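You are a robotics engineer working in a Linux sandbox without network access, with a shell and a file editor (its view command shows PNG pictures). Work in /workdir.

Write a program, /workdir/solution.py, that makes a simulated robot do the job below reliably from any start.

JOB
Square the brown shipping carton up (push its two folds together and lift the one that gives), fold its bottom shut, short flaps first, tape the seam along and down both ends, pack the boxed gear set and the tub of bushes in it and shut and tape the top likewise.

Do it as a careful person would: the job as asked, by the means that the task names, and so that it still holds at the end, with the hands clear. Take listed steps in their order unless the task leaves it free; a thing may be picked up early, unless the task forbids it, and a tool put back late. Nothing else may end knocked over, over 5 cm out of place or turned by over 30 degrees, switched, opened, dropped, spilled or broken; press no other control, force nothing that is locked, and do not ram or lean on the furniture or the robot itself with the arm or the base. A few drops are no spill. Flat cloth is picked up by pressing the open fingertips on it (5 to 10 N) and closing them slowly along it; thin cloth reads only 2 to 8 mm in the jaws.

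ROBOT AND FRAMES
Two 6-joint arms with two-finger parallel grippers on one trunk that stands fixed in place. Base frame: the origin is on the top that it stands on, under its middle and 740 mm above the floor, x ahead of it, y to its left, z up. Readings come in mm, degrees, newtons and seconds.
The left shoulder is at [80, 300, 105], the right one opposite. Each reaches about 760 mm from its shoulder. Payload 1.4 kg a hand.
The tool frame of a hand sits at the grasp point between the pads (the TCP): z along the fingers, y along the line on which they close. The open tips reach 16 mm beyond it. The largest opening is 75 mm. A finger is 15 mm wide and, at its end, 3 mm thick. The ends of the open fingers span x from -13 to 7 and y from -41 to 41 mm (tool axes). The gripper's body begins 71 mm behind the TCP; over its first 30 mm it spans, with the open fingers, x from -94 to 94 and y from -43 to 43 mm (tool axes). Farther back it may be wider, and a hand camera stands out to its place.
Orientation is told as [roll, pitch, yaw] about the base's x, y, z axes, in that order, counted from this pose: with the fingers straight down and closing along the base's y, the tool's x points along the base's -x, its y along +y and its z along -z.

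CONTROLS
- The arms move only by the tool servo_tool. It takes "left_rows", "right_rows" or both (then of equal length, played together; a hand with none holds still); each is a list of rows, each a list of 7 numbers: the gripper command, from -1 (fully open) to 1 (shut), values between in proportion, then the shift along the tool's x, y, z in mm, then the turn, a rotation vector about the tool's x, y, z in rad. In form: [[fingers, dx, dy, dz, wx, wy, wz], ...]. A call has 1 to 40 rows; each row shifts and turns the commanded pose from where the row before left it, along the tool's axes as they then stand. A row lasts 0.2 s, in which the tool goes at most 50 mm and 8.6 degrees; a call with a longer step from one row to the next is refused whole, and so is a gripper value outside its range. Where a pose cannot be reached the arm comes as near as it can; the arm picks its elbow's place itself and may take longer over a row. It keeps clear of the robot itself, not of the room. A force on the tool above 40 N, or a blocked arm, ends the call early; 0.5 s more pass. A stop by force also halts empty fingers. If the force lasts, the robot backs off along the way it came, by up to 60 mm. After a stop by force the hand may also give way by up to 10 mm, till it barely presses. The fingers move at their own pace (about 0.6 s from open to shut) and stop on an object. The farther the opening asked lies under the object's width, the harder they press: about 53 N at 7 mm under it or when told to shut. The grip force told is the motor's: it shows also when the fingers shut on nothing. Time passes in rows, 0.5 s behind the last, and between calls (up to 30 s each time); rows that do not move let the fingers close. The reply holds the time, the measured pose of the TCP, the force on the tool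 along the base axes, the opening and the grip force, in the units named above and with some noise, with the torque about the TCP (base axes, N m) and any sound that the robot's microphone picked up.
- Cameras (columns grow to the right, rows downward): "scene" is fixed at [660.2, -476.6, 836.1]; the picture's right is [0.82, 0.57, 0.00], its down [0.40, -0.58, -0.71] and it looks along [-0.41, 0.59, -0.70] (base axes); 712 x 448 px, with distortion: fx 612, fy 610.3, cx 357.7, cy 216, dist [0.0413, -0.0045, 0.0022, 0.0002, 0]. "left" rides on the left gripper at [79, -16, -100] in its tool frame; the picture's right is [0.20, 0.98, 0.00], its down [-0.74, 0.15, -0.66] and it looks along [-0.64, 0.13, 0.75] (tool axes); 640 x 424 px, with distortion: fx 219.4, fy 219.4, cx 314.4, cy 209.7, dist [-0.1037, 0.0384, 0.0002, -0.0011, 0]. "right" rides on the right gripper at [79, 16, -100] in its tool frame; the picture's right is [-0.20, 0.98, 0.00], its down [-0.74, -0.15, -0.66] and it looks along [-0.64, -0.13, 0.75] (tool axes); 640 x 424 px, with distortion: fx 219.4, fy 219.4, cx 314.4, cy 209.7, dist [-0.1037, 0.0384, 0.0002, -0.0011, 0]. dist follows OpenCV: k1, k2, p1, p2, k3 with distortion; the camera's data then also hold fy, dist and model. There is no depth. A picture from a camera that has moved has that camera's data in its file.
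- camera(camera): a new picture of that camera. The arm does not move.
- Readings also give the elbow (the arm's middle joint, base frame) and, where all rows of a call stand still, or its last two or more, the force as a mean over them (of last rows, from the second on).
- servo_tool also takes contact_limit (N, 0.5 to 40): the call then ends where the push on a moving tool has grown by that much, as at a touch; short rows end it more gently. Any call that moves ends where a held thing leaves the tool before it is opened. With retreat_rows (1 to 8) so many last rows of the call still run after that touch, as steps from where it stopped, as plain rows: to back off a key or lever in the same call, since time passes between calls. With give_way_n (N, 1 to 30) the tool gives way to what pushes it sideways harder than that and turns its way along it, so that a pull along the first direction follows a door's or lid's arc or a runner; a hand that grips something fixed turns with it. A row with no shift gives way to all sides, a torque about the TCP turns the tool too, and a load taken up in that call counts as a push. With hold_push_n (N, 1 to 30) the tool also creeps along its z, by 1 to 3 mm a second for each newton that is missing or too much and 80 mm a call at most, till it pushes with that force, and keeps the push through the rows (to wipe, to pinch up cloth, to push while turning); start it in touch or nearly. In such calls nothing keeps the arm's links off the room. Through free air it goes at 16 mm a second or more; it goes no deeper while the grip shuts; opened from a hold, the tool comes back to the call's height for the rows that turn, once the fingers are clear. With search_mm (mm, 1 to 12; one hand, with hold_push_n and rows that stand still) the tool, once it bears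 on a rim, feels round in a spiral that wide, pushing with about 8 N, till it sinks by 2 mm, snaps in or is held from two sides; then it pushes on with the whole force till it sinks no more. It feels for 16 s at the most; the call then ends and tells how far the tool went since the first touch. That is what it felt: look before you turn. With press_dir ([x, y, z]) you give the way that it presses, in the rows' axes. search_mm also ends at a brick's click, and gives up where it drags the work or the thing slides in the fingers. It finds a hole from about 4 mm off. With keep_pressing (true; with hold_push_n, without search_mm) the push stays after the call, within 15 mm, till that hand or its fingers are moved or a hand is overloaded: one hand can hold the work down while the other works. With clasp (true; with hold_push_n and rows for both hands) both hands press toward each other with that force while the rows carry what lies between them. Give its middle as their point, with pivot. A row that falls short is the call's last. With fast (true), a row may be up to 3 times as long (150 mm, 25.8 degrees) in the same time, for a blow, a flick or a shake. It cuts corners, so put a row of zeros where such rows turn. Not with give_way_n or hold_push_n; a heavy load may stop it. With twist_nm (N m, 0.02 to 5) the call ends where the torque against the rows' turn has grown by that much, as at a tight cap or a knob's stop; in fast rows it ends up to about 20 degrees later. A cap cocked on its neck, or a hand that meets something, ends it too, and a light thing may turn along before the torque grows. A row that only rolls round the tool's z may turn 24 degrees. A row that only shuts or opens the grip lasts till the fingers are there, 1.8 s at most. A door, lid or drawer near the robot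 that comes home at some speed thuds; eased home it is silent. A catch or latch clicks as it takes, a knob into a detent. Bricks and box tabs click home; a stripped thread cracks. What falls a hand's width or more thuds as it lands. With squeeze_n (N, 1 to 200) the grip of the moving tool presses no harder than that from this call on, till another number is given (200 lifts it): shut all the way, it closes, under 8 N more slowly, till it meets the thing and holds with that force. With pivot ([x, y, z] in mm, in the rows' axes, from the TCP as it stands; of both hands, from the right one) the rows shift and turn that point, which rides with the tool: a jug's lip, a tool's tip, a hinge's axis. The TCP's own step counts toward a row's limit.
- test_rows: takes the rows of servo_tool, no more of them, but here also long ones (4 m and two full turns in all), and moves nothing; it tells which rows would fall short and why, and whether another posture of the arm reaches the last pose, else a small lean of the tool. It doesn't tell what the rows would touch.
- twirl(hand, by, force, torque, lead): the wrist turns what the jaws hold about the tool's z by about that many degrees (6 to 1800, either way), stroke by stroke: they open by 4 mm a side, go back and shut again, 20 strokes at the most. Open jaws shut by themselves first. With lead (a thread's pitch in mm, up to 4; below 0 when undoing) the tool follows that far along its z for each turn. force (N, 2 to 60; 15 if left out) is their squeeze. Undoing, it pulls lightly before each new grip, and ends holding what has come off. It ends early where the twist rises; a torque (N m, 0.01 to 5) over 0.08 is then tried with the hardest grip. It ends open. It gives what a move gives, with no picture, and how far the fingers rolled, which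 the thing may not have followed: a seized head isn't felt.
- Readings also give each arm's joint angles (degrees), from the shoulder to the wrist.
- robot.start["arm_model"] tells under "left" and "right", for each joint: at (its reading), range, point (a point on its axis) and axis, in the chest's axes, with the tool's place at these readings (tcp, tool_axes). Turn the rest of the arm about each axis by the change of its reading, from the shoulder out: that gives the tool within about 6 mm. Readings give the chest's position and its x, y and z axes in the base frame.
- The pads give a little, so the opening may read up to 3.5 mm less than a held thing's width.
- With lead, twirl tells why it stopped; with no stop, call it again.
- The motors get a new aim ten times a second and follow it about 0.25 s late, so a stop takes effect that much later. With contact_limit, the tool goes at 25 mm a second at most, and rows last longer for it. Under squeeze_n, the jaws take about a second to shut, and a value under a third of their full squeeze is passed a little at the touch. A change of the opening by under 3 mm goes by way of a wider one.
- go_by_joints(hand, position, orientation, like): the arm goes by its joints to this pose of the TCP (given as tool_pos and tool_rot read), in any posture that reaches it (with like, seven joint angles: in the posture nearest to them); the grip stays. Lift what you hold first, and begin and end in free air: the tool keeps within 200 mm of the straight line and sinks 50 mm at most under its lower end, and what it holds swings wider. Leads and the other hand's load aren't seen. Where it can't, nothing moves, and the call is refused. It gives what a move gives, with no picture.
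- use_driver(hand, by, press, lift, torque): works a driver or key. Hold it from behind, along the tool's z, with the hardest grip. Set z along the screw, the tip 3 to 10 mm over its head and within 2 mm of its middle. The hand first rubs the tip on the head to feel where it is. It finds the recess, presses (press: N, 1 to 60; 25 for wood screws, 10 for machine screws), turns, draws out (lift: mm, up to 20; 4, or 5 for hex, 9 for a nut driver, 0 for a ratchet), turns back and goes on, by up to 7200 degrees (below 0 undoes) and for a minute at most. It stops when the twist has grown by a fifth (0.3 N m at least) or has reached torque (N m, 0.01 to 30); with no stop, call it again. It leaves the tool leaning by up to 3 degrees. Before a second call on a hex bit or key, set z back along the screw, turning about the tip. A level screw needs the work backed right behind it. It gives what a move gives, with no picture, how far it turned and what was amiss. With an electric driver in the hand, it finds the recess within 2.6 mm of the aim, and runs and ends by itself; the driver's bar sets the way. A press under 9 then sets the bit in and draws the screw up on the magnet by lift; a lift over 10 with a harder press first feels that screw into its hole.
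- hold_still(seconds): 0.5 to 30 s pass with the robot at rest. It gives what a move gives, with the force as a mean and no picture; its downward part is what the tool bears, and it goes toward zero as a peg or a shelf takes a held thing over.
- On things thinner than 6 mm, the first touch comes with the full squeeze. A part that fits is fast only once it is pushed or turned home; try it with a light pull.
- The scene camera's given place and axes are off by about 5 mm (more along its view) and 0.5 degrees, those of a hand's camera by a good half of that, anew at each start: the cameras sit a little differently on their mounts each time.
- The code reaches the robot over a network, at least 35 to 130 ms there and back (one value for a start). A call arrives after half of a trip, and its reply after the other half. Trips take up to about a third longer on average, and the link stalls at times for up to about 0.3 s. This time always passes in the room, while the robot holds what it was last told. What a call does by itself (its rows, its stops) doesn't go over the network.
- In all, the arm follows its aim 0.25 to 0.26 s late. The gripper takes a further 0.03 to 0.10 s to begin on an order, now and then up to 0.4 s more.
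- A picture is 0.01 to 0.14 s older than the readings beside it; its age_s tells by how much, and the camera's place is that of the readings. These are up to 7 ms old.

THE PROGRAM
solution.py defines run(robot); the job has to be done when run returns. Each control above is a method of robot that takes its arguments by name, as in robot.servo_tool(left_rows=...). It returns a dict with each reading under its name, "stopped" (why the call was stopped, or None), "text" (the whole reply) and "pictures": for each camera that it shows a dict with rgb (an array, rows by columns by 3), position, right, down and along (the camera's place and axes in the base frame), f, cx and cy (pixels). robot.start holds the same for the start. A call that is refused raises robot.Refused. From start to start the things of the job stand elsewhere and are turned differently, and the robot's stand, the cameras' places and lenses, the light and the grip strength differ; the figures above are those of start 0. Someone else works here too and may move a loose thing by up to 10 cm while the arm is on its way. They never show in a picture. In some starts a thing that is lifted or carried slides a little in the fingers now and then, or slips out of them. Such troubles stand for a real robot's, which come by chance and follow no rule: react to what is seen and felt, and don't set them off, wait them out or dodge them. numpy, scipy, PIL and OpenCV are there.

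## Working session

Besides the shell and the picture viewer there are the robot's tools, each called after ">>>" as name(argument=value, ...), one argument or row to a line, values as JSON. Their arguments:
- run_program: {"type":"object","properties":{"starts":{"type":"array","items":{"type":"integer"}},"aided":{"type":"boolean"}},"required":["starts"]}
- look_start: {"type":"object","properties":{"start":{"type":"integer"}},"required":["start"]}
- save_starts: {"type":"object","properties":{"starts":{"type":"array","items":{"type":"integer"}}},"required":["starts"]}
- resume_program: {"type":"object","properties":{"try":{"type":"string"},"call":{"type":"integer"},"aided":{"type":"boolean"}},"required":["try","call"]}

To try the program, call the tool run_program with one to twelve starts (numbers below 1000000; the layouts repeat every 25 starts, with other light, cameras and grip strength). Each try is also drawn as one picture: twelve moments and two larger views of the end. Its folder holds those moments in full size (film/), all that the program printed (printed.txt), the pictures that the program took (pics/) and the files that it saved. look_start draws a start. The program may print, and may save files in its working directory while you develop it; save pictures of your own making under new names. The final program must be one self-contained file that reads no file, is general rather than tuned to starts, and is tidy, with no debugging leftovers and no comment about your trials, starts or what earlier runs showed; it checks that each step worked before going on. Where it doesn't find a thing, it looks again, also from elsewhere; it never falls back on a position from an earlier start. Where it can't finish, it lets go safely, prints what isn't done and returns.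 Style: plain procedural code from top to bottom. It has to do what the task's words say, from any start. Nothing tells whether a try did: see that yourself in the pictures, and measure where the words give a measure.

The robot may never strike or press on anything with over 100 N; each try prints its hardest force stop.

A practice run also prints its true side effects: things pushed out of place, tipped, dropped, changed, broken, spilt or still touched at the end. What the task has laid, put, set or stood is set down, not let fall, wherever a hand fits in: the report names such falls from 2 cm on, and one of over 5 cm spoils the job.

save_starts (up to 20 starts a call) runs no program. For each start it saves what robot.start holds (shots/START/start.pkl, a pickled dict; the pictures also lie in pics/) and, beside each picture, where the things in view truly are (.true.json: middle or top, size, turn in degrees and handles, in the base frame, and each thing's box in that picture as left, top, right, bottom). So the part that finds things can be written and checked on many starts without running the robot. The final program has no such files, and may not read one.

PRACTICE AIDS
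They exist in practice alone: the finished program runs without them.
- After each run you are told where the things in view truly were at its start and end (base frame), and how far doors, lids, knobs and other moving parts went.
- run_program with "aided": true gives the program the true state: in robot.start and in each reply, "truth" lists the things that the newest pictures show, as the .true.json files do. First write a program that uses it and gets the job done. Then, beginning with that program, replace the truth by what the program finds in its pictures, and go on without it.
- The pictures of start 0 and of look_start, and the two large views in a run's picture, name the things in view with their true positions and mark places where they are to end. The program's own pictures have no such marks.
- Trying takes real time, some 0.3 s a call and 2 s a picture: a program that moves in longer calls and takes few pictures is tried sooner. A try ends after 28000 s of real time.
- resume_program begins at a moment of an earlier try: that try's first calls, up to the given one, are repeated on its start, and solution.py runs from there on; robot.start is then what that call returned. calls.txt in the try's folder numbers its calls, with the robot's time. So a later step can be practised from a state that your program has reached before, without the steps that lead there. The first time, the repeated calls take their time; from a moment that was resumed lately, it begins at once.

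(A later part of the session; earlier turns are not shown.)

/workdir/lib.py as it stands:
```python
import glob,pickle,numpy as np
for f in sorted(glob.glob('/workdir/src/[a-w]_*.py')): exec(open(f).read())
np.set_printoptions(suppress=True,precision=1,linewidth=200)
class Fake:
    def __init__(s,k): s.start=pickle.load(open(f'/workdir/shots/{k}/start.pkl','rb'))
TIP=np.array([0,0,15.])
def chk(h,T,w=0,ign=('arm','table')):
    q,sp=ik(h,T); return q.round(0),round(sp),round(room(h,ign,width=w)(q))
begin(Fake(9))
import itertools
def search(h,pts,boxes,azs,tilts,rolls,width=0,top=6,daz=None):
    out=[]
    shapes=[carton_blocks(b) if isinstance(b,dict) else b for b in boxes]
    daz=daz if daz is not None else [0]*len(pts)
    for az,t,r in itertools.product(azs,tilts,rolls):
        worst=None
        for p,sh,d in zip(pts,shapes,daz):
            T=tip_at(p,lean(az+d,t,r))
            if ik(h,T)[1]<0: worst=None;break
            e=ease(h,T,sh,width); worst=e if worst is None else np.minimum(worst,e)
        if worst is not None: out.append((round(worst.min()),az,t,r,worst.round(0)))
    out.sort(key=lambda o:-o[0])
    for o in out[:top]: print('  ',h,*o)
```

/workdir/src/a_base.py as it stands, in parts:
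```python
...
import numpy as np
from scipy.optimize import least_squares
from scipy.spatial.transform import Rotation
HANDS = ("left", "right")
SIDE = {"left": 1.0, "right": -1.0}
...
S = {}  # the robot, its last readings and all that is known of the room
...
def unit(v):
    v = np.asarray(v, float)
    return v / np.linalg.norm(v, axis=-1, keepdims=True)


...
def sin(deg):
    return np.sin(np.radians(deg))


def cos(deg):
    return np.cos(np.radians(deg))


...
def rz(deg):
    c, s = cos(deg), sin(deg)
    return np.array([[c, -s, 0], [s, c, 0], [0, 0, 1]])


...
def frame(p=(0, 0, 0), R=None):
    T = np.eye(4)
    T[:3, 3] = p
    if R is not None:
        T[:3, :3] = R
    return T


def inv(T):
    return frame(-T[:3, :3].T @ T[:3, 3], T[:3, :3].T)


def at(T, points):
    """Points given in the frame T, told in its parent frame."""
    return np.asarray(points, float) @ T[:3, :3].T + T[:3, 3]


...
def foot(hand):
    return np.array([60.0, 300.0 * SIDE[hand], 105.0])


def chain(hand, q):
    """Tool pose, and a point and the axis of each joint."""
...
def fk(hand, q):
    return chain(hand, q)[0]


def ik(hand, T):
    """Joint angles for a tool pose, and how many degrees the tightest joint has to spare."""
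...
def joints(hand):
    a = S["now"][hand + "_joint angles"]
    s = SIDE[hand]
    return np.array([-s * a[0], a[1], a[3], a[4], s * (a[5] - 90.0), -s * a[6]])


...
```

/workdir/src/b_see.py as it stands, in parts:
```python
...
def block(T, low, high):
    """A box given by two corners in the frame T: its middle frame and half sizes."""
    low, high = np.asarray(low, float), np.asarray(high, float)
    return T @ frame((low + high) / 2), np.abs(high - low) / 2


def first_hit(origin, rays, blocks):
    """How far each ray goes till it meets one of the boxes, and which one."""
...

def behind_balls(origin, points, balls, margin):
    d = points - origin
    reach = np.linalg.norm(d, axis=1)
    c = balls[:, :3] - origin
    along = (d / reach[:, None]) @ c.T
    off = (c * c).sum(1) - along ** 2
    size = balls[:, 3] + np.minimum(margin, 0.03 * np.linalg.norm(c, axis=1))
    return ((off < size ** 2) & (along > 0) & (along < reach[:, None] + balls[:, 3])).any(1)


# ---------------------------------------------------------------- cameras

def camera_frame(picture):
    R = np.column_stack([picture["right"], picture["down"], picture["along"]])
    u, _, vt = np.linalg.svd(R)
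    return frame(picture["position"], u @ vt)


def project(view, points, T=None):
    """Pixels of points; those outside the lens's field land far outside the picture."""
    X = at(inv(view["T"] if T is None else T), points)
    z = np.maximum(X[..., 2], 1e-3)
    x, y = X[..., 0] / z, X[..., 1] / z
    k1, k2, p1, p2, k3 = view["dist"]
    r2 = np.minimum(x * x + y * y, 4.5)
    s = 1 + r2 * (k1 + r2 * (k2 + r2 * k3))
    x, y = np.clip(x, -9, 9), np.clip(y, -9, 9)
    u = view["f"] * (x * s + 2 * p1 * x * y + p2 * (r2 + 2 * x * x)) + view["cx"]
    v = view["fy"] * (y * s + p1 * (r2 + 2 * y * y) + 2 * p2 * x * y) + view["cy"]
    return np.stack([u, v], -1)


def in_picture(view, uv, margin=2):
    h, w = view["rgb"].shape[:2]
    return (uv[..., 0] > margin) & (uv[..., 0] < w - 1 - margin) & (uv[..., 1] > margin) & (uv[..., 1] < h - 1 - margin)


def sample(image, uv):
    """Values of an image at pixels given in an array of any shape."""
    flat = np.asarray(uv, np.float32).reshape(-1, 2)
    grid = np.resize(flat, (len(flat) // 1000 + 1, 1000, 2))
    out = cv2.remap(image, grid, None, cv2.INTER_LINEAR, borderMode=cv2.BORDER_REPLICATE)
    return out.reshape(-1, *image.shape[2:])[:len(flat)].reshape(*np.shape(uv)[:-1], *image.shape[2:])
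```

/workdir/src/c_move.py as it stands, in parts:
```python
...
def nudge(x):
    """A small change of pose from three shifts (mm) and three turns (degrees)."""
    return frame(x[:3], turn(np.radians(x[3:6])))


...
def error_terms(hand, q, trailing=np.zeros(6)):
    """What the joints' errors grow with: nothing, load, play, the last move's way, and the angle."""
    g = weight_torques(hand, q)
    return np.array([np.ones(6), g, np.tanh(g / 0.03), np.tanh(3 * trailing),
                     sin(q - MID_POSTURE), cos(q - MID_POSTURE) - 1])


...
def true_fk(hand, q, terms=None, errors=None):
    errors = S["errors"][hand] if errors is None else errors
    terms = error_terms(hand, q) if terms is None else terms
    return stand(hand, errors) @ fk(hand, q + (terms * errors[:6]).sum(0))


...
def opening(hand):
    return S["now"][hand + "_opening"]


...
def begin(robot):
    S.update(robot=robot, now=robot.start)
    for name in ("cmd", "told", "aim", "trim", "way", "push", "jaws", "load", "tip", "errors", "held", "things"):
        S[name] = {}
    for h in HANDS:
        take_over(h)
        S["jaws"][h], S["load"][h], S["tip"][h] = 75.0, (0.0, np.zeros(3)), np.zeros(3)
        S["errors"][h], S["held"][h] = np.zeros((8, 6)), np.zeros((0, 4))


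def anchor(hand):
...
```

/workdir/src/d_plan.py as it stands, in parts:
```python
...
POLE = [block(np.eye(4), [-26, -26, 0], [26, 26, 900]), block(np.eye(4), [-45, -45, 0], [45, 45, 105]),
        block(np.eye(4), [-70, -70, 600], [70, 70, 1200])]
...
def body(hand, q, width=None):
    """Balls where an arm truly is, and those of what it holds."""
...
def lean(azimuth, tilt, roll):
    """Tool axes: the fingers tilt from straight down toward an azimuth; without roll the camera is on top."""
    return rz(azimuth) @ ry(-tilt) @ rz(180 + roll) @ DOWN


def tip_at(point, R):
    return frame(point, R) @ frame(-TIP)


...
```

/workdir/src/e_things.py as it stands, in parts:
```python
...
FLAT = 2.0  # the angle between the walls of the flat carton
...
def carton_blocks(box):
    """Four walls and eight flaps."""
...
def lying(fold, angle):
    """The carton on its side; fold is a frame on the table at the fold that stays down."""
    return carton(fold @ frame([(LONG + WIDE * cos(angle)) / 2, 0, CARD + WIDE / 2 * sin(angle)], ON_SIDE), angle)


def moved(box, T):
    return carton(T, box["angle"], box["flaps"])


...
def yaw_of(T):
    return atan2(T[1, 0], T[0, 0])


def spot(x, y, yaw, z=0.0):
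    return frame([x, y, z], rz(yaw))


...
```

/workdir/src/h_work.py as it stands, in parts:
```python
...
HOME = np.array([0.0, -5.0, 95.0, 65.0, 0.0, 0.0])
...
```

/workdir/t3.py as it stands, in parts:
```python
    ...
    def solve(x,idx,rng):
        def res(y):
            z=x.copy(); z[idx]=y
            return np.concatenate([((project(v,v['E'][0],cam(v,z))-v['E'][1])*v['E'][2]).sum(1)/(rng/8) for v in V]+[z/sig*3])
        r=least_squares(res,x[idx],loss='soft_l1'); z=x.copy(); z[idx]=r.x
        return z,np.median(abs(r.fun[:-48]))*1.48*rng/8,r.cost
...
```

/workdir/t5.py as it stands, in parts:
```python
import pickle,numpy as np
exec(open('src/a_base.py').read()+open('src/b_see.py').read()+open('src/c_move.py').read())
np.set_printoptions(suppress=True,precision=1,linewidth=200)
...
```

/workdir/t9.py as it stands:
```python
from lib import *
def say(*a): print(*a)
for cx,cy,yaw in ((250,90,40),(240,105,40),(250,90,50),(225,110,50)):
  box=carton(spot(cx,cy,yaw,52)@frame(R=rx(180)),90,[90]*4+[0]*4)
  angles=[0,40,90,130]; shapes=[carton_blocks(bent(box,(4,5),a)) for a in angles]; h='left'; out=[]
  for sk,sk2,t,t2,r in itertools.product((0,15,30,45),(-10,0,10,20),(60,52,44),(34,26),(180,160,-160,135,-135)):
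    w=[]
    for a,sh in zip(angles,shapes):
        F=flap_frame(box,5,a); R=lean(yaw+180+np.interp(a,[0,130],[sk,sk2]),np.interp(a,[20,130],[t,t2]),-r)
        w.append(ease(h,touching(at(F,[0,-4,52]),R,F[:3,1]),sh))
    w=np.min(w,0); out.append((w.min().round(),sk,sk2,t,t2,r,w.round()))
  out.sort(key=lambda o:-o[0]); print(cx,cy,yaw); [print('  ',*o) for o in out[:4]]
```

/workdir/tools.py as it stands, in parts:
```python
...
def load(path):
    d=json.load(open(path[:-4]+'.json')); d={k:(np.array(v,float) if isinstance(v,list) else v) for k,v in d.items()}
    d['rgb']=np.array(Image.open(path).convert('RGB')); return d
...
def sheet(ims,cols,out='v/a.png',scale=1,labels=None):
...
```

View /workdir/v/a.png

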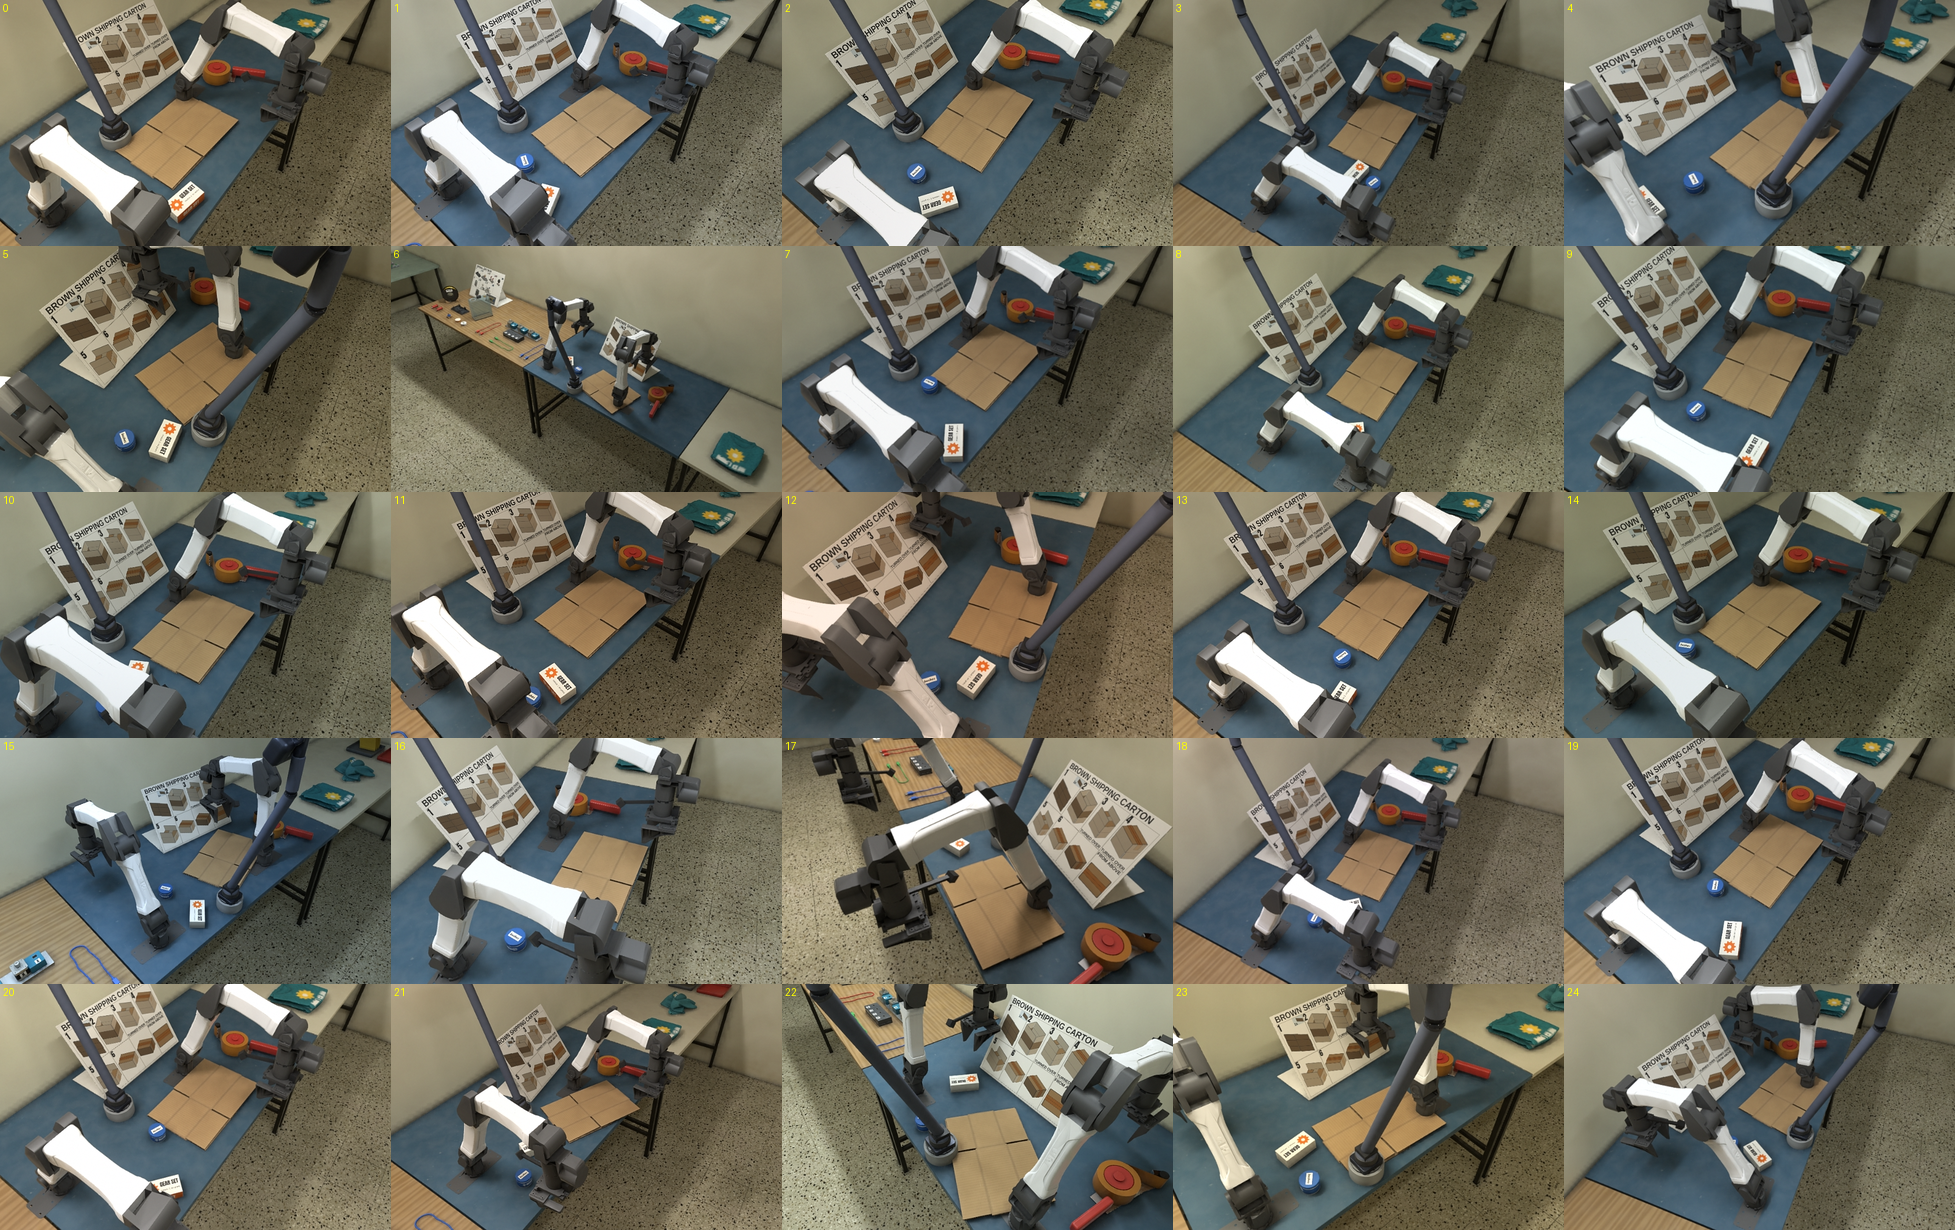

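```bash
cd /workdir && cat > t10.py <<'E'
from lib import *
import json
np.set_printoptions(precision=2)
def feats(rgb):
    f=np.log(cv2.GaussianBlur(rgb.astype(np.float32),(0,0),.8)+6)
    return np.dstack([f[...,0]-f[...,2],f[...,1]-(f[...,0]+f[...,2])/2,f.mean(2)])
R={}
for k in range(25):
    begin(Fake(k)); st=S['now']; v=dict(st['pictures']['scene']); v['T']=camera_frame(v); F=feats(v['rgb'])
    T={}
    for c in ('scene','left','right'):
        for t in json.load(open(f'shots/{k}/pics/000_{c}.true.json'))['things']: T[t['name']]=t
    balls=np.vstack([body(h,joints(h))[0] for h in HANDS])
    def get(P):
        P=np.array(P,float); o=v['T'][:3,3]; uv=project(v,P)
        ok=in_picture(v,uv)&~behind_balls(o,P,balls,15)&(first_hit(o,unit(P-o),POLE)[0]>5000)
        return sample(F,uv)[ok]
    def fr(n): return spot(*T[n]['centre'][:2],T[n].get('yaw',0))
    g=lambda xs,ys,z:[[x,y,z] for x in xs for y in ys]
    x=get(g(range(50,290,10),range(-350,400,10),0)); tab=np.median(x[x[:,0]<np.percentile(x[:,0],25)+.25],0)
    R.setdefault('tab',[]).append(tab)
    ring=lambda c,r,z:[[c[0]+r*cos(a),c[1]+r*sin(a),z] for a in range(0,360,15)]
    for name,n,P in (('card','brown shipping carton',g(range(-80,230,10),range(-100,100,10),12)),('gear','boxed gear set',g(range(-44,45,4),range(-20,21,4),36)),('tub','tub of bushes',ring((0,0),19,30)),
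        ('hub','red tape gun',ring((33,8),20,58)),('roll','red tape gun',ring((33,8),47,45)),('handle','red tape gun',g(range(-140,-40,5),[-17],35)),('post','carton leaflet',g(range(-190,190,10),[-30],125))):
        if n in T:
            x=get(at(fr(n),P))
            if len(x)>8: R.setdefault(name,[]).append(np.median(x,0)-tab)
    x=get(g(range(-1000,1500,50),range(-500,1500,50),-740)); x=x[x[:,0]>tab[0]+.3]
    if len(x): R.setdefault('rest',[]).append(np.median(x,0)-tab)
for n,x in R.items(): print(n,len(x),np.percentile(x,[0,15,50,85,100],axis=0).T.tolist().__repr__() if 0 else np.percentile(x,[0,15,50,85,100],axis=0).T)
print(fk('left',HOME)); print(st['pictures']['left']['right'],st['pictures']['left']['position'],st['pictures']['left'].keys())
E
python3 t10.py; python3 -c "
from tools import *
L=pickle.load(open('runs/004_start9/log.pkl','rb'))
ims=[L[i]['pic']['rgb'] for i in (0,9,20)]+[f'shots/{k}/pics/000_{c}.png' for k,c in ((22,'left'),(5,'right'),(14,'left'))]
for r in ('054','059','049'):
    L=pickle.load(open(f'runs/{r}_start9/log.pkl','rb')); print([e['cam'][0] for e in L]); ims+=[e['pic']['rgb'] for e in L if e['cam']!='scene'][:2]
sheet(ims[:9],3,scale=.75)
"
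```

```text
tab 25 [[-0.61 -0.44 -0.37 -0.27  0.46]
 [ 0.03  0.05  0.06  0.08  0.1 ]
 [ 4.3   4.37  4.47  4.6   4.84]]
card 22 [[ 0.    0.88  0.91  0.91  0.93]
 [-0.    0.    0.01  0.02  0.02]
 [ 0.02  0.3   0.37  0.4   0.6 ]]
gear 17 [[ 0.24  0.41  0.44  0.49  1.24]
 [-0.06 -0.04 -0.04 -0.03 -0.02]
 [-0.7   0.76  0.84  0.97  1.08]]
hub 18 [[ 0.74  1.54  1.65  1.66  1.68]
 [-0.5  -0.49 -0.47 -0.38 -0.29]
 [-0.52 -0.36 -0.23 -0.17 -0.01]]
roll 20 [[ 0.78  1.39  1.62  1.65  1.67]
 [-0.14 -0.01  0.05  0.11  0.14]
 [-0.55 -0.35 -0.2  -0.07  0.19]]
rest 25 [[ 0.48  0.66  0.67  0.7   0.83]
 [-0.01  0.02  0.02  0.02  0.04]
 [-0.65 -0.02  0.15  0.29  0.37]]
tub 15 [[-0.57 -0.54 -0.45 -0.29 -0.12]
 [-0.07 -0.06 -0.05 -0.05 -0.04]
 [-0.27  0.08  0.18  0.23  0.27]]
handle 14 [[ 0.22  0.93  1.41  1.59  1.64]
 [-0.53 -0.52 -0.45 -0.33 -0.09]
 [-0.75 -0.56 -0.17 -0.09 -0.03]]
post 8 [[ 0.44  0.44  0.47  0.5   0.52]
 [-0.04 -0.04 -0.03 -0.03 -0.03]
 [ 0.6   0.66  0.75  0.79  0.8 ]]
[[ -0.91   0.     0.42 363.63]
 [  0.     1.     0.   300.  ]
 [ -0.42   0.    -0.91 191.6 ]
 [  0.     0.     0.     1.  ]]
[-0.21  0.98 -0.01] [320.6 277.4 229.5] dict_keys(['position', 'right', 'down', 'along', 'f', 'cx', 'cy', 'fy', 'dist', 'model', 'age_s', 'rgb'])
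['s', 's', 'r', 's', 'r', 's', 'r', 's', 'l', 's', 'l', 's', 'l']
['s', 's', 's', 's', 's', 's', 's', 's']
['s', 's', 's', 's', 's']
```

View /workdir/v/a.png

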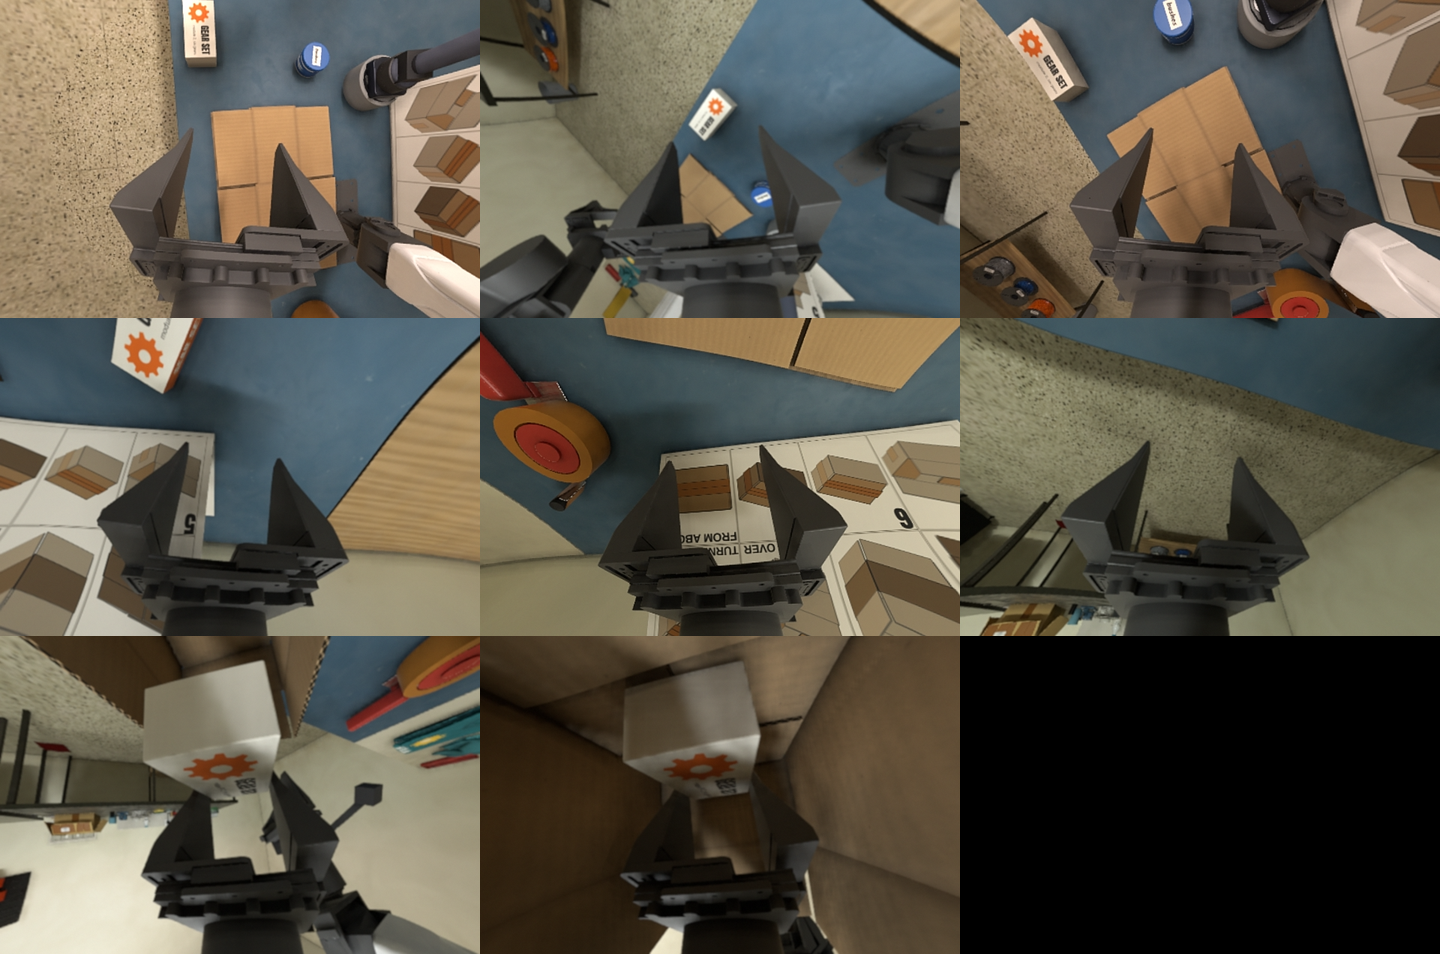

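```bash
cd /workdir && python3 - <<'E'
s=open('src/b_see.py').read()
i=s.index('def behind_balls'); j=s.index('# ---------------------------------------------------------------- cameras')
s=s[:i]+'''def first_ball(origin, rays, balls):
    """How far each ray goes till it meets one of the balls, which count a little larger with distance."""
    c = balls[:, :3] - origin
    along = rays @ c.T
    size = balls[:, 3] + np.minimum(12.0, 0.03 * np.linalg.norm(c, axis=1))
    hit = ((c * c).sum(1) - along ** 2 < size ** 2) & (along > 0)
    return np.where(hit, along - balls[:, 3], 1e4).min(1)


def drum(T, radius, low, high):
    """Boxes that together make an upright cylinder."""
    a, b = 0.99 * radius, 0.197 * radius
    return [block(T @ frame(R=rz(yaw)), [-a, -b, low], [a, b, high]) for yaw in np.arange(8) * 22.5]


def lattice(xs, ys, zs):
    return np.stack(np.meshgrid(xs, ys, zs, indexing="ij"), -1).reshape(-1, 3).astype(float)


def ring(x, y, z, radius):
    angles = np.arange(0, 360, 22.5)
    return np.column_stack([x + radius * cos(angles), y + radius * sin(angles), np.full(len(angles), z)])


def border(a, b, z):
    """Points round a rectangle with these half sides."""
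    return np.vstack([lattice(np.linspace(-a, a, 9), [-b, b], z), lattice([-a, a], np.linspace(-b, b, 7), z)])
'''
open('src/b_see.py','w').write(s)
E
cat > src/f_look.py <<'E'


# ---------------------------------------------------------------- pictures

# Bounds on log red/blue, on greenness and on log brightness, all counted from the table top's.
COLOURS = {"table": ((-0.21, 0.19), (-0.1, 0.1), (-9, 9)), "card": ((0.78, 1.45), (-0.16, 0.13), (-9, 9)),
           "white": ((0.26, 0.6), (-0.14, 0.04), (0.3, 9)), "red": ((1.0, 9), (-9, -0.22), (-9, 9)),
           "orange": ((1.3, 9), (-0.3, 9), (-9, 9)), "blue": ((-9, -0.24), (-9, 0.05), (-9, 9)),
           "warm": ((0.22, 9), (-9, 9), (-9, 9))}
COARSE = 4  # pixels a cell in the map of what hides the view


def camera_frame(picture):
    R = np.column_stack([picture["right"], picture["down"], picture["along"]])
    u, _, vt = np.linalg.svd(R)
    return frame(picture["position"], u @ vt)


def project(view, points):
    """Pixels of points; those outside the lens's field land far outside the picture."""
    X = at(inv(view["T"]), points)
    z = np.maximum(X[..., 2], 1e-3)
    x, y = X[..., 0] / z, X[..., 1] / z
    k1, k2, p1, p2, k3 = view["dist"]
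    r2 = np.minimum(x * x + y * y, 4.5)
    s = 1 + r2 * (k1 + r2 * (k2 + r2 * k3))
    x, y = np.clip(x, -9, 9), np.clip(y, -9, 9)
    u = view["f"] * (x * s + 2 * p1 * x * y + p2 * (r2 + 2 * x * x)) + view["cx"]
    v = view["fy"] * (y * s + p1 * (r2 + 2 * y * y) + 2 * p2 * x * y) + view["cy"]
    return np.stack([u, v], -1)


def sample(image, uv):
    """Values of an image at pixels given in an array of any shape."""
    flat = np.asarray(uv, np.float32).reshape(-1, 2)
    grid = np.resize(flat, (len(flat) // 1000 + 1, 1000, 2))
    out = cv2.remap(image, grid, None, cv2.INTER_LINEAR, borderMode=cv2.BORDER_REPLICATE)
    return out.reshape(-1, *image.shape[2:])[:len(flat)].reshape(*np.shape(uv)[:-1], *image.shape[2:])


def coarse_rays(view):
    """Rays through every few pixels, in the camera's axes."""
    h, w = view["rgb"].shape[:2]
    uv = np.dstack(np.meshgrid(np.arange(0.0, w, COARSE), np.arange(0.0, h, COARSE)))
    K = np.array([[view["f"], 0, view["cx"]], [0, view["fy"], view["cy"]], [0, 0, 1]])
    xy = cv2.undistortPoints(uv.reshape(-1, 1, 2), K, np.array(view["dist"], float)).reshape(uv.shape)
    return unit(np.dstack([xy, np.ones(uv.shape[:2])]))


def place(view):
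    """Work out where the camera truly was, and what the robot itself hides from it."""
    camera = view["camera"]
    if camera in HANDS:
        q = view["joints"][camera]
        view["T"] = true_fk(camera, q, view["terms"]) @ inv(fk(camera, q)) @ view["given"] @ nudge(S["errors"][camera][7])
    else:
        view["T"] = view["given"] @ nudge(S["errors"][camera])
    eye = view["T"][:3, 3]
    balls = np.vstack([body(h, view["joints"][h], view["widths"][h])[0] for h in HANDS])
    balls = balls[np.linalg.norm(balls[:, :3] - eye, axis=1) > 80]
    rays = view["rays"].reshape(-1, 3) @ view["T"][:3, :3].T
    depth = np.minimum(first_ball(eye, rays, balls), first_hit(eye, rays, POLE)[0])
    view["depth"] = cv2.erode(depth.reshape(view["rays"].shape[:2]).astype(np.float32), np.ones((2, 2)))


def new_view(camera, picture):
    view = {"fy": picture["f"], "dist": np.zeros(5), **picture, "camera": camera, "given": camera_frame(picture),
            "joints": {h: joints(h) for h in HANDS}, "widths": {h: opening(h) for h in HANDS}}
    if camera in HANDS:
        view["terms"] = error_terms(camera, joints(camera), S["told"][camera] - joints(camera))
    view["rays"] = coarse_rays(view)
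    place(view)
    rgb = np.asarray(view["rgb"], np.float32)
    sharp, logs = cv2.GaussianBlur(rgb, (0, 0), 0.7), np.log(cv2.GaussianBlur(rgb, (0, 0), 1.1) + 5)
    view["warmth"], view["light"] = sharp[..., 0] - sharp[..., 2], np.log(sharp.mean(2) + 12)
    view["colour"] = np.dstack([logs[..., 0] - logs[..., 2], 1.5 * (logs[..., 1] - logs.mean(2)), logs.mean(2)])
    return view


def take(*cameras):
    views = []
    for camera in cameras:
        S["now"] = {**S["now"], **S["robot"].camera(camera=camera)}
        views.append(new_view(camera, S["now"]["pictures"][camera]))
        log(camera)  #D
    return views


def balance(views):
    """Learn the table top's colour in each camera: the bluest large share of what lies between the arms."""
    points = lattice(np.arange(60, 300, 8), np.arange(-560, 560, 8), 0)
    for camera in {view["camera"] for view in views}:
        found = np.vstack([sample(v["colour"], project(v, points[seen(v, points)])) for v in views if v["camera"] == camera])
        tint = np.array([np.percentile(found[:, 0], 12), 0.0]) if len(found) > 30 else np.array([-0.4, 0.06])
        for _ in range(3 if len(found) > 30 else 0):
            tint = np.median(found[np.abs(found[:, 0] - tint[0]) < 0.15, :2], axis=0)
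        S["tint"][camera] = tint
    for view in views:
        view.pop("kinds", None)


def likeness(view, kinds):
    """For each pixel, from 0 to 1, how well its colour suits one of these kinds."""
    def band(values, bounds, soft):
        return np.clip(np.minimum(values - bounds[0], bounds[1] - values) / soft + 0.5, 0, 1)

    known = view.setdefault("kinds", {})
    if kinds not in known:
        a, b = (view["colour"][..., k] - np.float32(S["tint"][view["camera"]][k]) for k in (0, 1))
        light, table = view["colour"][..., 2], np.abs(a) < 0.15
        light = light - np.median(light[table] if table.mean() > 0.02 else light)
        known[kinds] = np.max([band(a, A, 0.08) * band(b, B, 0.05) * band(light, L, 0.2)
                               for A, B, L in map(COLOURS.get, kinds.split())], axis=0)
    return known[kinds]


def seen(view, points, uv=None):
    """Which points lie in the picture and not behind the robot."""
    uv = project(view, points) if uv is None else uv
    h, w = view["rgb"].shape[:2]
    inside = (uv[..., 0] > 3) & (uv[..., 0] < w - 4) & (uv[..., 1] > 3) & (uv[..., 1] < h - 4)
    return inside & (np.linalg.norm(points - view["T"][:3, 3], axis=-1) < sample(view["depth"], np.ceil(uv / COARSE)))


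def shaded(views, blocks):
    """The views, with these boxes hiding what lies behind them."""
    out = []
    for view in views:
        reach = first_hit(view["T"][:3, 3], view["rays"].reshape(-1, 3) @ view["T"][:3, :3].T, blocks)[0]
        view.setdefault("kinds", {})
        out.append({**view, "depth": np.minimum(view["depth"], reach.reshape(view["depth"].shape).astype(np.float32))})
    return out


# ---------------------------------------------------------------- finding shapes in pictures

def evidence(views, kinds, points):
    """From -1 to 1, how far the views agree that the points show these colours; 0 where none sees them."""
    total, weight = 0.0, 0.2
    for view in views:
        uv = project(view, points)
        sees = seen(view, points, uv)
        total, weight = total + sees * (2 * sample(likeness(view, kinds), uv) - 1), weight + sees
    return total / weight


def match(views, parts, T):
    return sum(weight * evidence(views, kinds, at(T, points)).mean() for kinds, weight, points in parts)


def locate(views, parts, middle, span, yaws, cell=6.0):
    """The place on the table at which the parts (colours, weight, points) suit the views best."""
    pad = int(max(np.hypot(*points[:, :2].T).max() for _, _, points in parts) / cell) + 2
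    xs, ys = (m + cell * np.arange(-int(s / cell) - pad, int(s / cell) + pad + 1) for m, s in zip(middle, span))
    scores = np.zeros((len(yaws), len(xs) - 2 * pad, len(ys) - 2 * pad), np.float32)
    for kinds, weight, points in parts:
        levels = np.round(points[:, 2] / cell)
        for level in np.unique(levels):
            here = points[levels == level]
            plane = evidence(views, kinds, lattice(xs, ys, here[:, 2].mean())).reshape(len(xs), len(ys))
            plane = (plane * weight / len(points)).astype(np.float32)
            for score, yaw in zip(scores, yaws):
                for i, j in np.round((here @ rz(yaw).T)[:, :2] / cell).astype(int) + pad:
                    score += plane[i:i + score.shape[0], j:j + score.shape[1]]
    k, i, j = np.unravel_index(gaussian_filter(scores, 0.6, mode="nearest").argmax(), scores.shape)
    return spot(xs[i + pad], ys[j + pad], yaws[k])


def contours(view, blocks, inner):
    """Points on the boxes' outlines, their boxes, their ways outward, and whether nothing lies behind them."""
    eye, rows = view["T"][:3, 3], []
    for k, (T, half) in enumerate(blocks):
        local = at(inv(T), eye)
        for a, b, c in ((0, 1, 2), (1, 2, 0), (2, 0, 1)):
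            n = int(half[a] / 4)
            for sb, sc in ((1, 1), (1, -1), (-1, 1), (-1, -1)):
                if n and (sb * local[b] > half[b]) != (sc * local[c] > half[c]):
                    corner = sb * half[b] * T[:3, b] + sc * half[c] * T[:3, c]
                    out = unit(np.cross(T[:3, 3] + corner - eye, T[:3, a]))
                    points = T[:3, 3] + corner + np.outer((np.arange(n) * 2 + 1 - n) / n * half[a], T[:3, a])
                    rows.append(np.hstack([points, np.tile([k, *(out * np.sign(out @ corner)), *T[:3, a]], (n, 1))]))
    rows = np.vstack(rows)
    rows = rows[seen(view, rows[:, :3])]
    points, out, far = rows[:, :3], rows[:, 4:7], np.linalg.norm(rows[:, :3] - eye, axis=1)
    beyond = np.min([first_hit(eye, unit(points + out * gap - eye), blocks)[0]
                     for gap in (0.05, np.maximum(8, 5 * far / view["f"])[:, None])], axis=0)
    keep = (beyond > far + 12 if inner else np.isinf(beyond)) & seen(view, points + 5 * out)
    return points[keep], rows[keep, 3].astype(int), out[keep], rows[keep, 7:], np.isinf(beyond[keep])


def edges(view, blocks, kinds, reach, inner=False):
    """Seek the boxes' outlines within reach pixels.

    Gives the points whose edges are found, their boxes, their misses in pixels,
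    how each miss grows as its point moves, and how many points were tried.
    """
    points, owner, out, along, outer = contours(view, blocks, inner)
    uv = project(view, points)
    normal = unit(project(view, points + along) - uv + 1e-9)[:, ::-1] * [-1, 1]
    normal *= np.sign(((project(view, points + out) - uv) * normal).sum(1))[:, None]
    steps = np.arange(-2 * int(reach) - 8, 2 * int(reach) + 9) / 2
    line, steps = uv[:, None] + steps[:, None] * normal[:, None], steps[6:-6]
    suits, warmth, light = (sample(image, line) for image in (likeness(view, kinds), view["warmth"], view["light"]))
    slope = np.where(outer[:, None], np.abs(warmth[:, 5:-7] - warmth[:, 7:-5]) / 4, np.abs(light[:, 5:-7] - light[:, 7:-5]) / 0.04)
    score = slope * suits[:, :-12] * np.where(outer[:, None], 1 - suits[:, 12:], suits[:, 12:])
    best = (score * (1 - 0.5 * np.abs(steps) / reach)).argmax(1)
    share = slope ** 2 * (np.abs(steps - steps[best, None]) <= 2) + 1e-9
    growth = np.column_stack([((project(view, points + 0.1 * e) - uv) * normal).sum(1) * 10 for e in np.eye(3)])
    found = score.max(1) > 1
    return points[found], owner[found], -(share @ steps / share.sum(1))[found], growth[found], len(points)


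def robust_step(J, misses, x, doubt, scale):
    """The change of x that best undoes the misses, heeding stray ones little and keeping x within its doubt."""
    step = np.zeros(len(x))
    for widen in (4, 2, 1, 1, 1):
        weight = 0.1 / ((widen * scale) ** 2 + (misses + J @ step) ** 2)
        step = -np.linalg.solve((J.T * weight) @ J + np.diag(doubt ** -2.0), (J.T * weight) @ misses + x / doubt ** 2)
    return step


def fit(views, shape, kinds, doubt, reaches=(14, 9, 6, 4), inner=False):
    """The x at which the boxes shape(x) lie on the edges in the views, and the share of their outlines that does."""
    x, doubt = np.zeros(len(doubt)), np.array(doubt, float)
    for reach in reaches:
        blocks = shape(x)
        moves = np.array([[B @ inv(A) - np.eye(4) for (A, _), (B, _) in zip(blocks, shape(x + 0.1 * e))] for e in np.eye(len(x))])
        J, misses, scales, tried = [], [], [], 0
        for view in views:
            pixels = max(3.0, reach * view["f"] / np.linalg.norm(view["T"][:3, 3] - blocks[0][0][:3, 3]))
            points, owner, miss, growth, count = edges(view, blocks, kinds, pixels, inner and reach < 10)
            J.append(10 * np.einsum("ni,xnij,nj->nx", growth, moves[:, owner, :3], np.column_stack([points, np.ones(len(points))])))
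            misses, scales, tried = np.r_[misses, miss], np.r_[scales, np.full(len(miss), pixels / 4)], tried + count
        step = robust_step(np.vstack(J), misses, x, doubt, scales)
        x = x + step
    return x, (np.abs(misses + np.vstack(J) @ step) < 2.5 * scales).sum() / (tried + 5)


# ---------------------------------------------------------------- measuring the robot's own errors

JOINT_DOUBT = np.array([[2, 2, 2, 2, 2, 4], [0.2] * 3 + [0.8] * 3, [0.4] * 6, [0.3] * 6, [0.7] * 6, [0.7] * 6,
                        [2, 2, 2, 0.5, 0.5, 0.5], [3, 3, 3, 0.4, 0.4, 0.4]])


def hinges(points, axes):
    """How the room moves (shift, turn) with a degree round each of these axes."""
    return np.radians(np.hstack([np.cross(points, axes), axes]))


def nudges(T):
    """How the room moves (shift, turn) with each part of a nudge of this frame."""
    return np.vstack([np.hstack([T[:3, :3].T, np.zeros((3, 3))]), hinges(T[:3, 3], T[:3, :3].T)])


def calibrate(views, box):
    """Fit the errors of the joints and the cameras to the flat carton's outline in all views.

    Gives the carton and, for each camera, the share of the outline that fits.
    """
    doubt = np.r_[JOINT_DOUBT.ravel(), JOINT_DOUBT.ravel(), 5, 5, 10, 0.5, 0.5, 0.5, 50, 50, 10]
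    x, base, shares = np.zeros(len(doubt)), spot(*box["T"][:2, 3], 0), {}
    for degrees in (8, 7, 5, 3.5, 2, 1.2, 0.8, 0.8):
        S["errors"].update(left=x[:48].reshape(8, 6), right=x[48:96].reshape(8, 6), scene=x[96:102])
        flat = moved(box, base @ spot(*x[102:]) @ inv(base) @ box["T"])
        rows, misses, scales, shares = [], [], [], {}
        for view in views:
            place(view)
            camera, pixels = view["camera"], 3.8 * degrees
            points, _, miss, growth, count = edges(view, carton_blocks(flat), "card", pixels)
            moves = np.zeros((len(x), 6))
            moves[102:] = nudges(frame(flat["T"][:3, 3]))[[0, 1, 5]]
            if camera in HANDS:
                turns = view["terms"][:, :, None] * hinges(*chain(camera, view["joints"][camera])[1:])
                k = 48 * HANDS.index(camera)
                moves[k:k + 48] = -np.vstack([turns.reshape(36, 6), nudges(frame(foot(camera))), nudges(view["T"])])
            else:
                moves[96:102] = -nudges(view["T"])
            rows.append(np.hstack([growth, np.cross(points, growth)]) @ moves.T)
            misses, scales = np.r_[misses, miss], np.r_[scales, np.full(len(miss), pixels / 6)]
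            shares.setdefault(camera, []).append(((np.abs(miss) < 1.2).sum() + 3) / (count + 3))
        x = x + robust_step(np.vstack(rows), misses, x, doubt, scales)
    say('cal', np.median(np.abs(misses)).round(2), {c: (np.array(s) * 100).astype(int) for c, s in shares.items()})  #D
    return flat, min(np.mean(shares[h]) for h in HANDS)
E
sed -i 's/^from scipy.optimize import least_squares/from scipy.ndimage import gaussian_filter/' src/a_base.py
python3 - <<'E'
s=open('/workdir/src/c_move.py').read()
s=s.replace('"errors", "held", "things"):','"errors", "held", "things", "tint"):')
s=s.replace('''np.zeros((8, 6)), np.zeros((0, 4))
''','''np.zeros((8, 6)), np.zeros((0, 4))
    S["errors"]["scene"] = np.zeros(6)
''')
open('/workdir/src/c_move.py','w').write(s)
s=open('/workdir/lib.py').read()
s+='''
def say(*a): print(*a)
def mkview(e):
    S['now']=e['now']; S['told']=e['told'] if 'told' in e else {h:ik(h,e['cmd'][h])[0] for h in HANDS}
    return new_view(e['cam'],e['pic'])
def draw(v,blocks,col=(0,255,0),im=None):
    im=v['rgb'].copy() if im is None else im
    for u in project(v,contours(v,blocks,True)[0]): cv2.circle(im,tuple(u.round().astype(int)),1,col,-1)
    return im
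from tools import sheet
import time
'''
open('/workdir/lib.py','w').write(s)
E
cat > t11.py <<'E'
from lib import *
np.set_printoptions(precision=2)
L=pickle.load(open('runs/004_start9/log.pkl','rb'))[:48]
t=time.time(); V=[mkview(e) for e in L]; print(time.time()-t,[v['camera'][0] for v in V])
for v in V[:8]: balance([v]); print(v['camera'],S['tint'][v['camera']])
balance(V)
def flat_at(x,y,yaw): return lying(spot(x,y,yaw)@frame([-180,0,0]),FLAT)
t=time.time(); f,sh=calibrate(V,flat_at(222,208,92)); print(time.time()-t,f['T'][:3,3],yaw_of(f['T']),sh)
E0={h:S['errors'][h].copy() for h in HANDS}; f0=f; print(E0['left'],E0['right'])
W={h:[T for T in (tip_at([x,y,z],lean(-SIDE[h]*a,t,r)) for x in (170,320) for y in (0,200) for z in (5,120) for a in (0,90) for t in (15,55) for r in (180,-90*SIDE[h])) if ik(h,T)[1]>0] for h in HANDS}
rng=np.random.default_rng(1)
for n in (7,10,13):
  for rep in range(3):
    sub=[x for h in HANDS for x in rng.choice([v for v in V if v['camera']==h],n,replace=False)]
    say=lambda *a:0; import lib; lib.say=say
    f,sh=calibrate(sub,flat_at(222,208,92)); G=f0['T']@inv(f['T'])
    d=np.array([(G@true_fk(h,ik(h,T)[0])-true_fk(h,ik(h,T)[0],errors=E0[h]))[:3,3] for h in HANDS for T in W[h]])
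    print(n,round(sh,2),np.sqrt((d**2).mean(0)),abs(d).max(0))
E
python3 t11.py
```

```text
2.283212184906006 ['l', 'r', 'l', 'r', 'l', 'r', 'l', 'r', 'l', 'r', 'l', 'r', 'l', 'r', 'l', 'r', 'l', 'r', 'l', 'r', 'l', 'r', 'l', 'r', 'l', 'r', 'l', 'r', 'l', 'r', 'l', 'r', 'l', 'r', 'l', 'r', 'l', 'r', 'l', 'r', 'l', 'r', 'l', 'r', 'l', 'r', 'l', 'r']
left [-0.2   0.02]
right [-0.39  0.07]
left [-0.2   0.02]
right [-0.37  0.06]
left [-0.23  0.03]
right [-0.38  0.07]
left [-0.21  0.02]
right [-0.39  0.07]
cal 0.14 {'left': array([100,  98,  97,  97, 100,  94,  97, 100, 100,  95, 100, 100,  96, 100, 100, 100,  92, 100, 100, 100, 100, 100, 100,  96]), 'right': array([100,  88,  97,  97,  94,  98,  97,  98,  97,  88,  98, 100,  96,  96,  97,  86, 100,  98,  96, 100,  97,  94,  98, 100])}
9.910635232925415 [219.12 217.17   6.62] 88.54637381339646 0.9673772479420735
[[-1.08  0.13  0.1  -1.41  0.13  5.72]
 [ 0.    0.02 -0.01  0.34  0.14  0.01]
 [ 0.    0.01  0.    0.08  0.1   0.04]
 [-0.24 -0.01 -0.03 -0.05 -0.05 -0.07]
 [-0.2   0.01 -0.02 -0.22 -0.31  0.01]
 [ 0.31  0.05  0.23 -0.04 -0.05 -0.11]
 [-0.23 -0.15 -0.38  0.17 -0.99 -0.07]
 [ 0.25  0.24 -1.91  0.16  0.04  0.06]] [[-1.28 -0.44  1.12  0.29  2.11  3.82]
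 [ 0.    0.02  0.06  0.58  0.21 -0.02]
 [ 0.   -0.02  0.04  0.01  0.05 -0.13]
 [-0.21 -0.03 -0.03 -0.04 -0.11 -0.05]
 [-0.39  0.04 -0.43 -0.   -0.52  0.03]
 [ 0.05  0.   -0.04 -0.07 -0.23 -0.14]
 [ 0.24  0.14 -1.    0.39 -0.19 -0.08]
 [ 1.11 -0.19 -1.55 -0.37  0.07  0.02]]
7 0.96 [1.31 0.83 2.79] [3.09 2.15 6.48]
7 0.94 [2.92 1.26 1.72] [5.75 3.37 4.87]
7 0.97 [1.58 1.24 1.76] [4.23 3.03 4.1 ]
10 0.95 [1.74 0.89 1.1 ] [3.51 1.99 2.99]
10 0.97 [1.1  0.65 0.85] [2.9  1.3  2.54]
10 0.97 [0.71 0.56 0.91] [2.13 1.57 2.17]
13 0.98 [1.12 0.82 0.89] [2.39 1.71 2.46]
13 0.97 [0.85 0.69 0.36] [1.66 1.3  1.12]
13 0.96 [0.62 0.49 1.75] [1.74 1.36 3.87]
```

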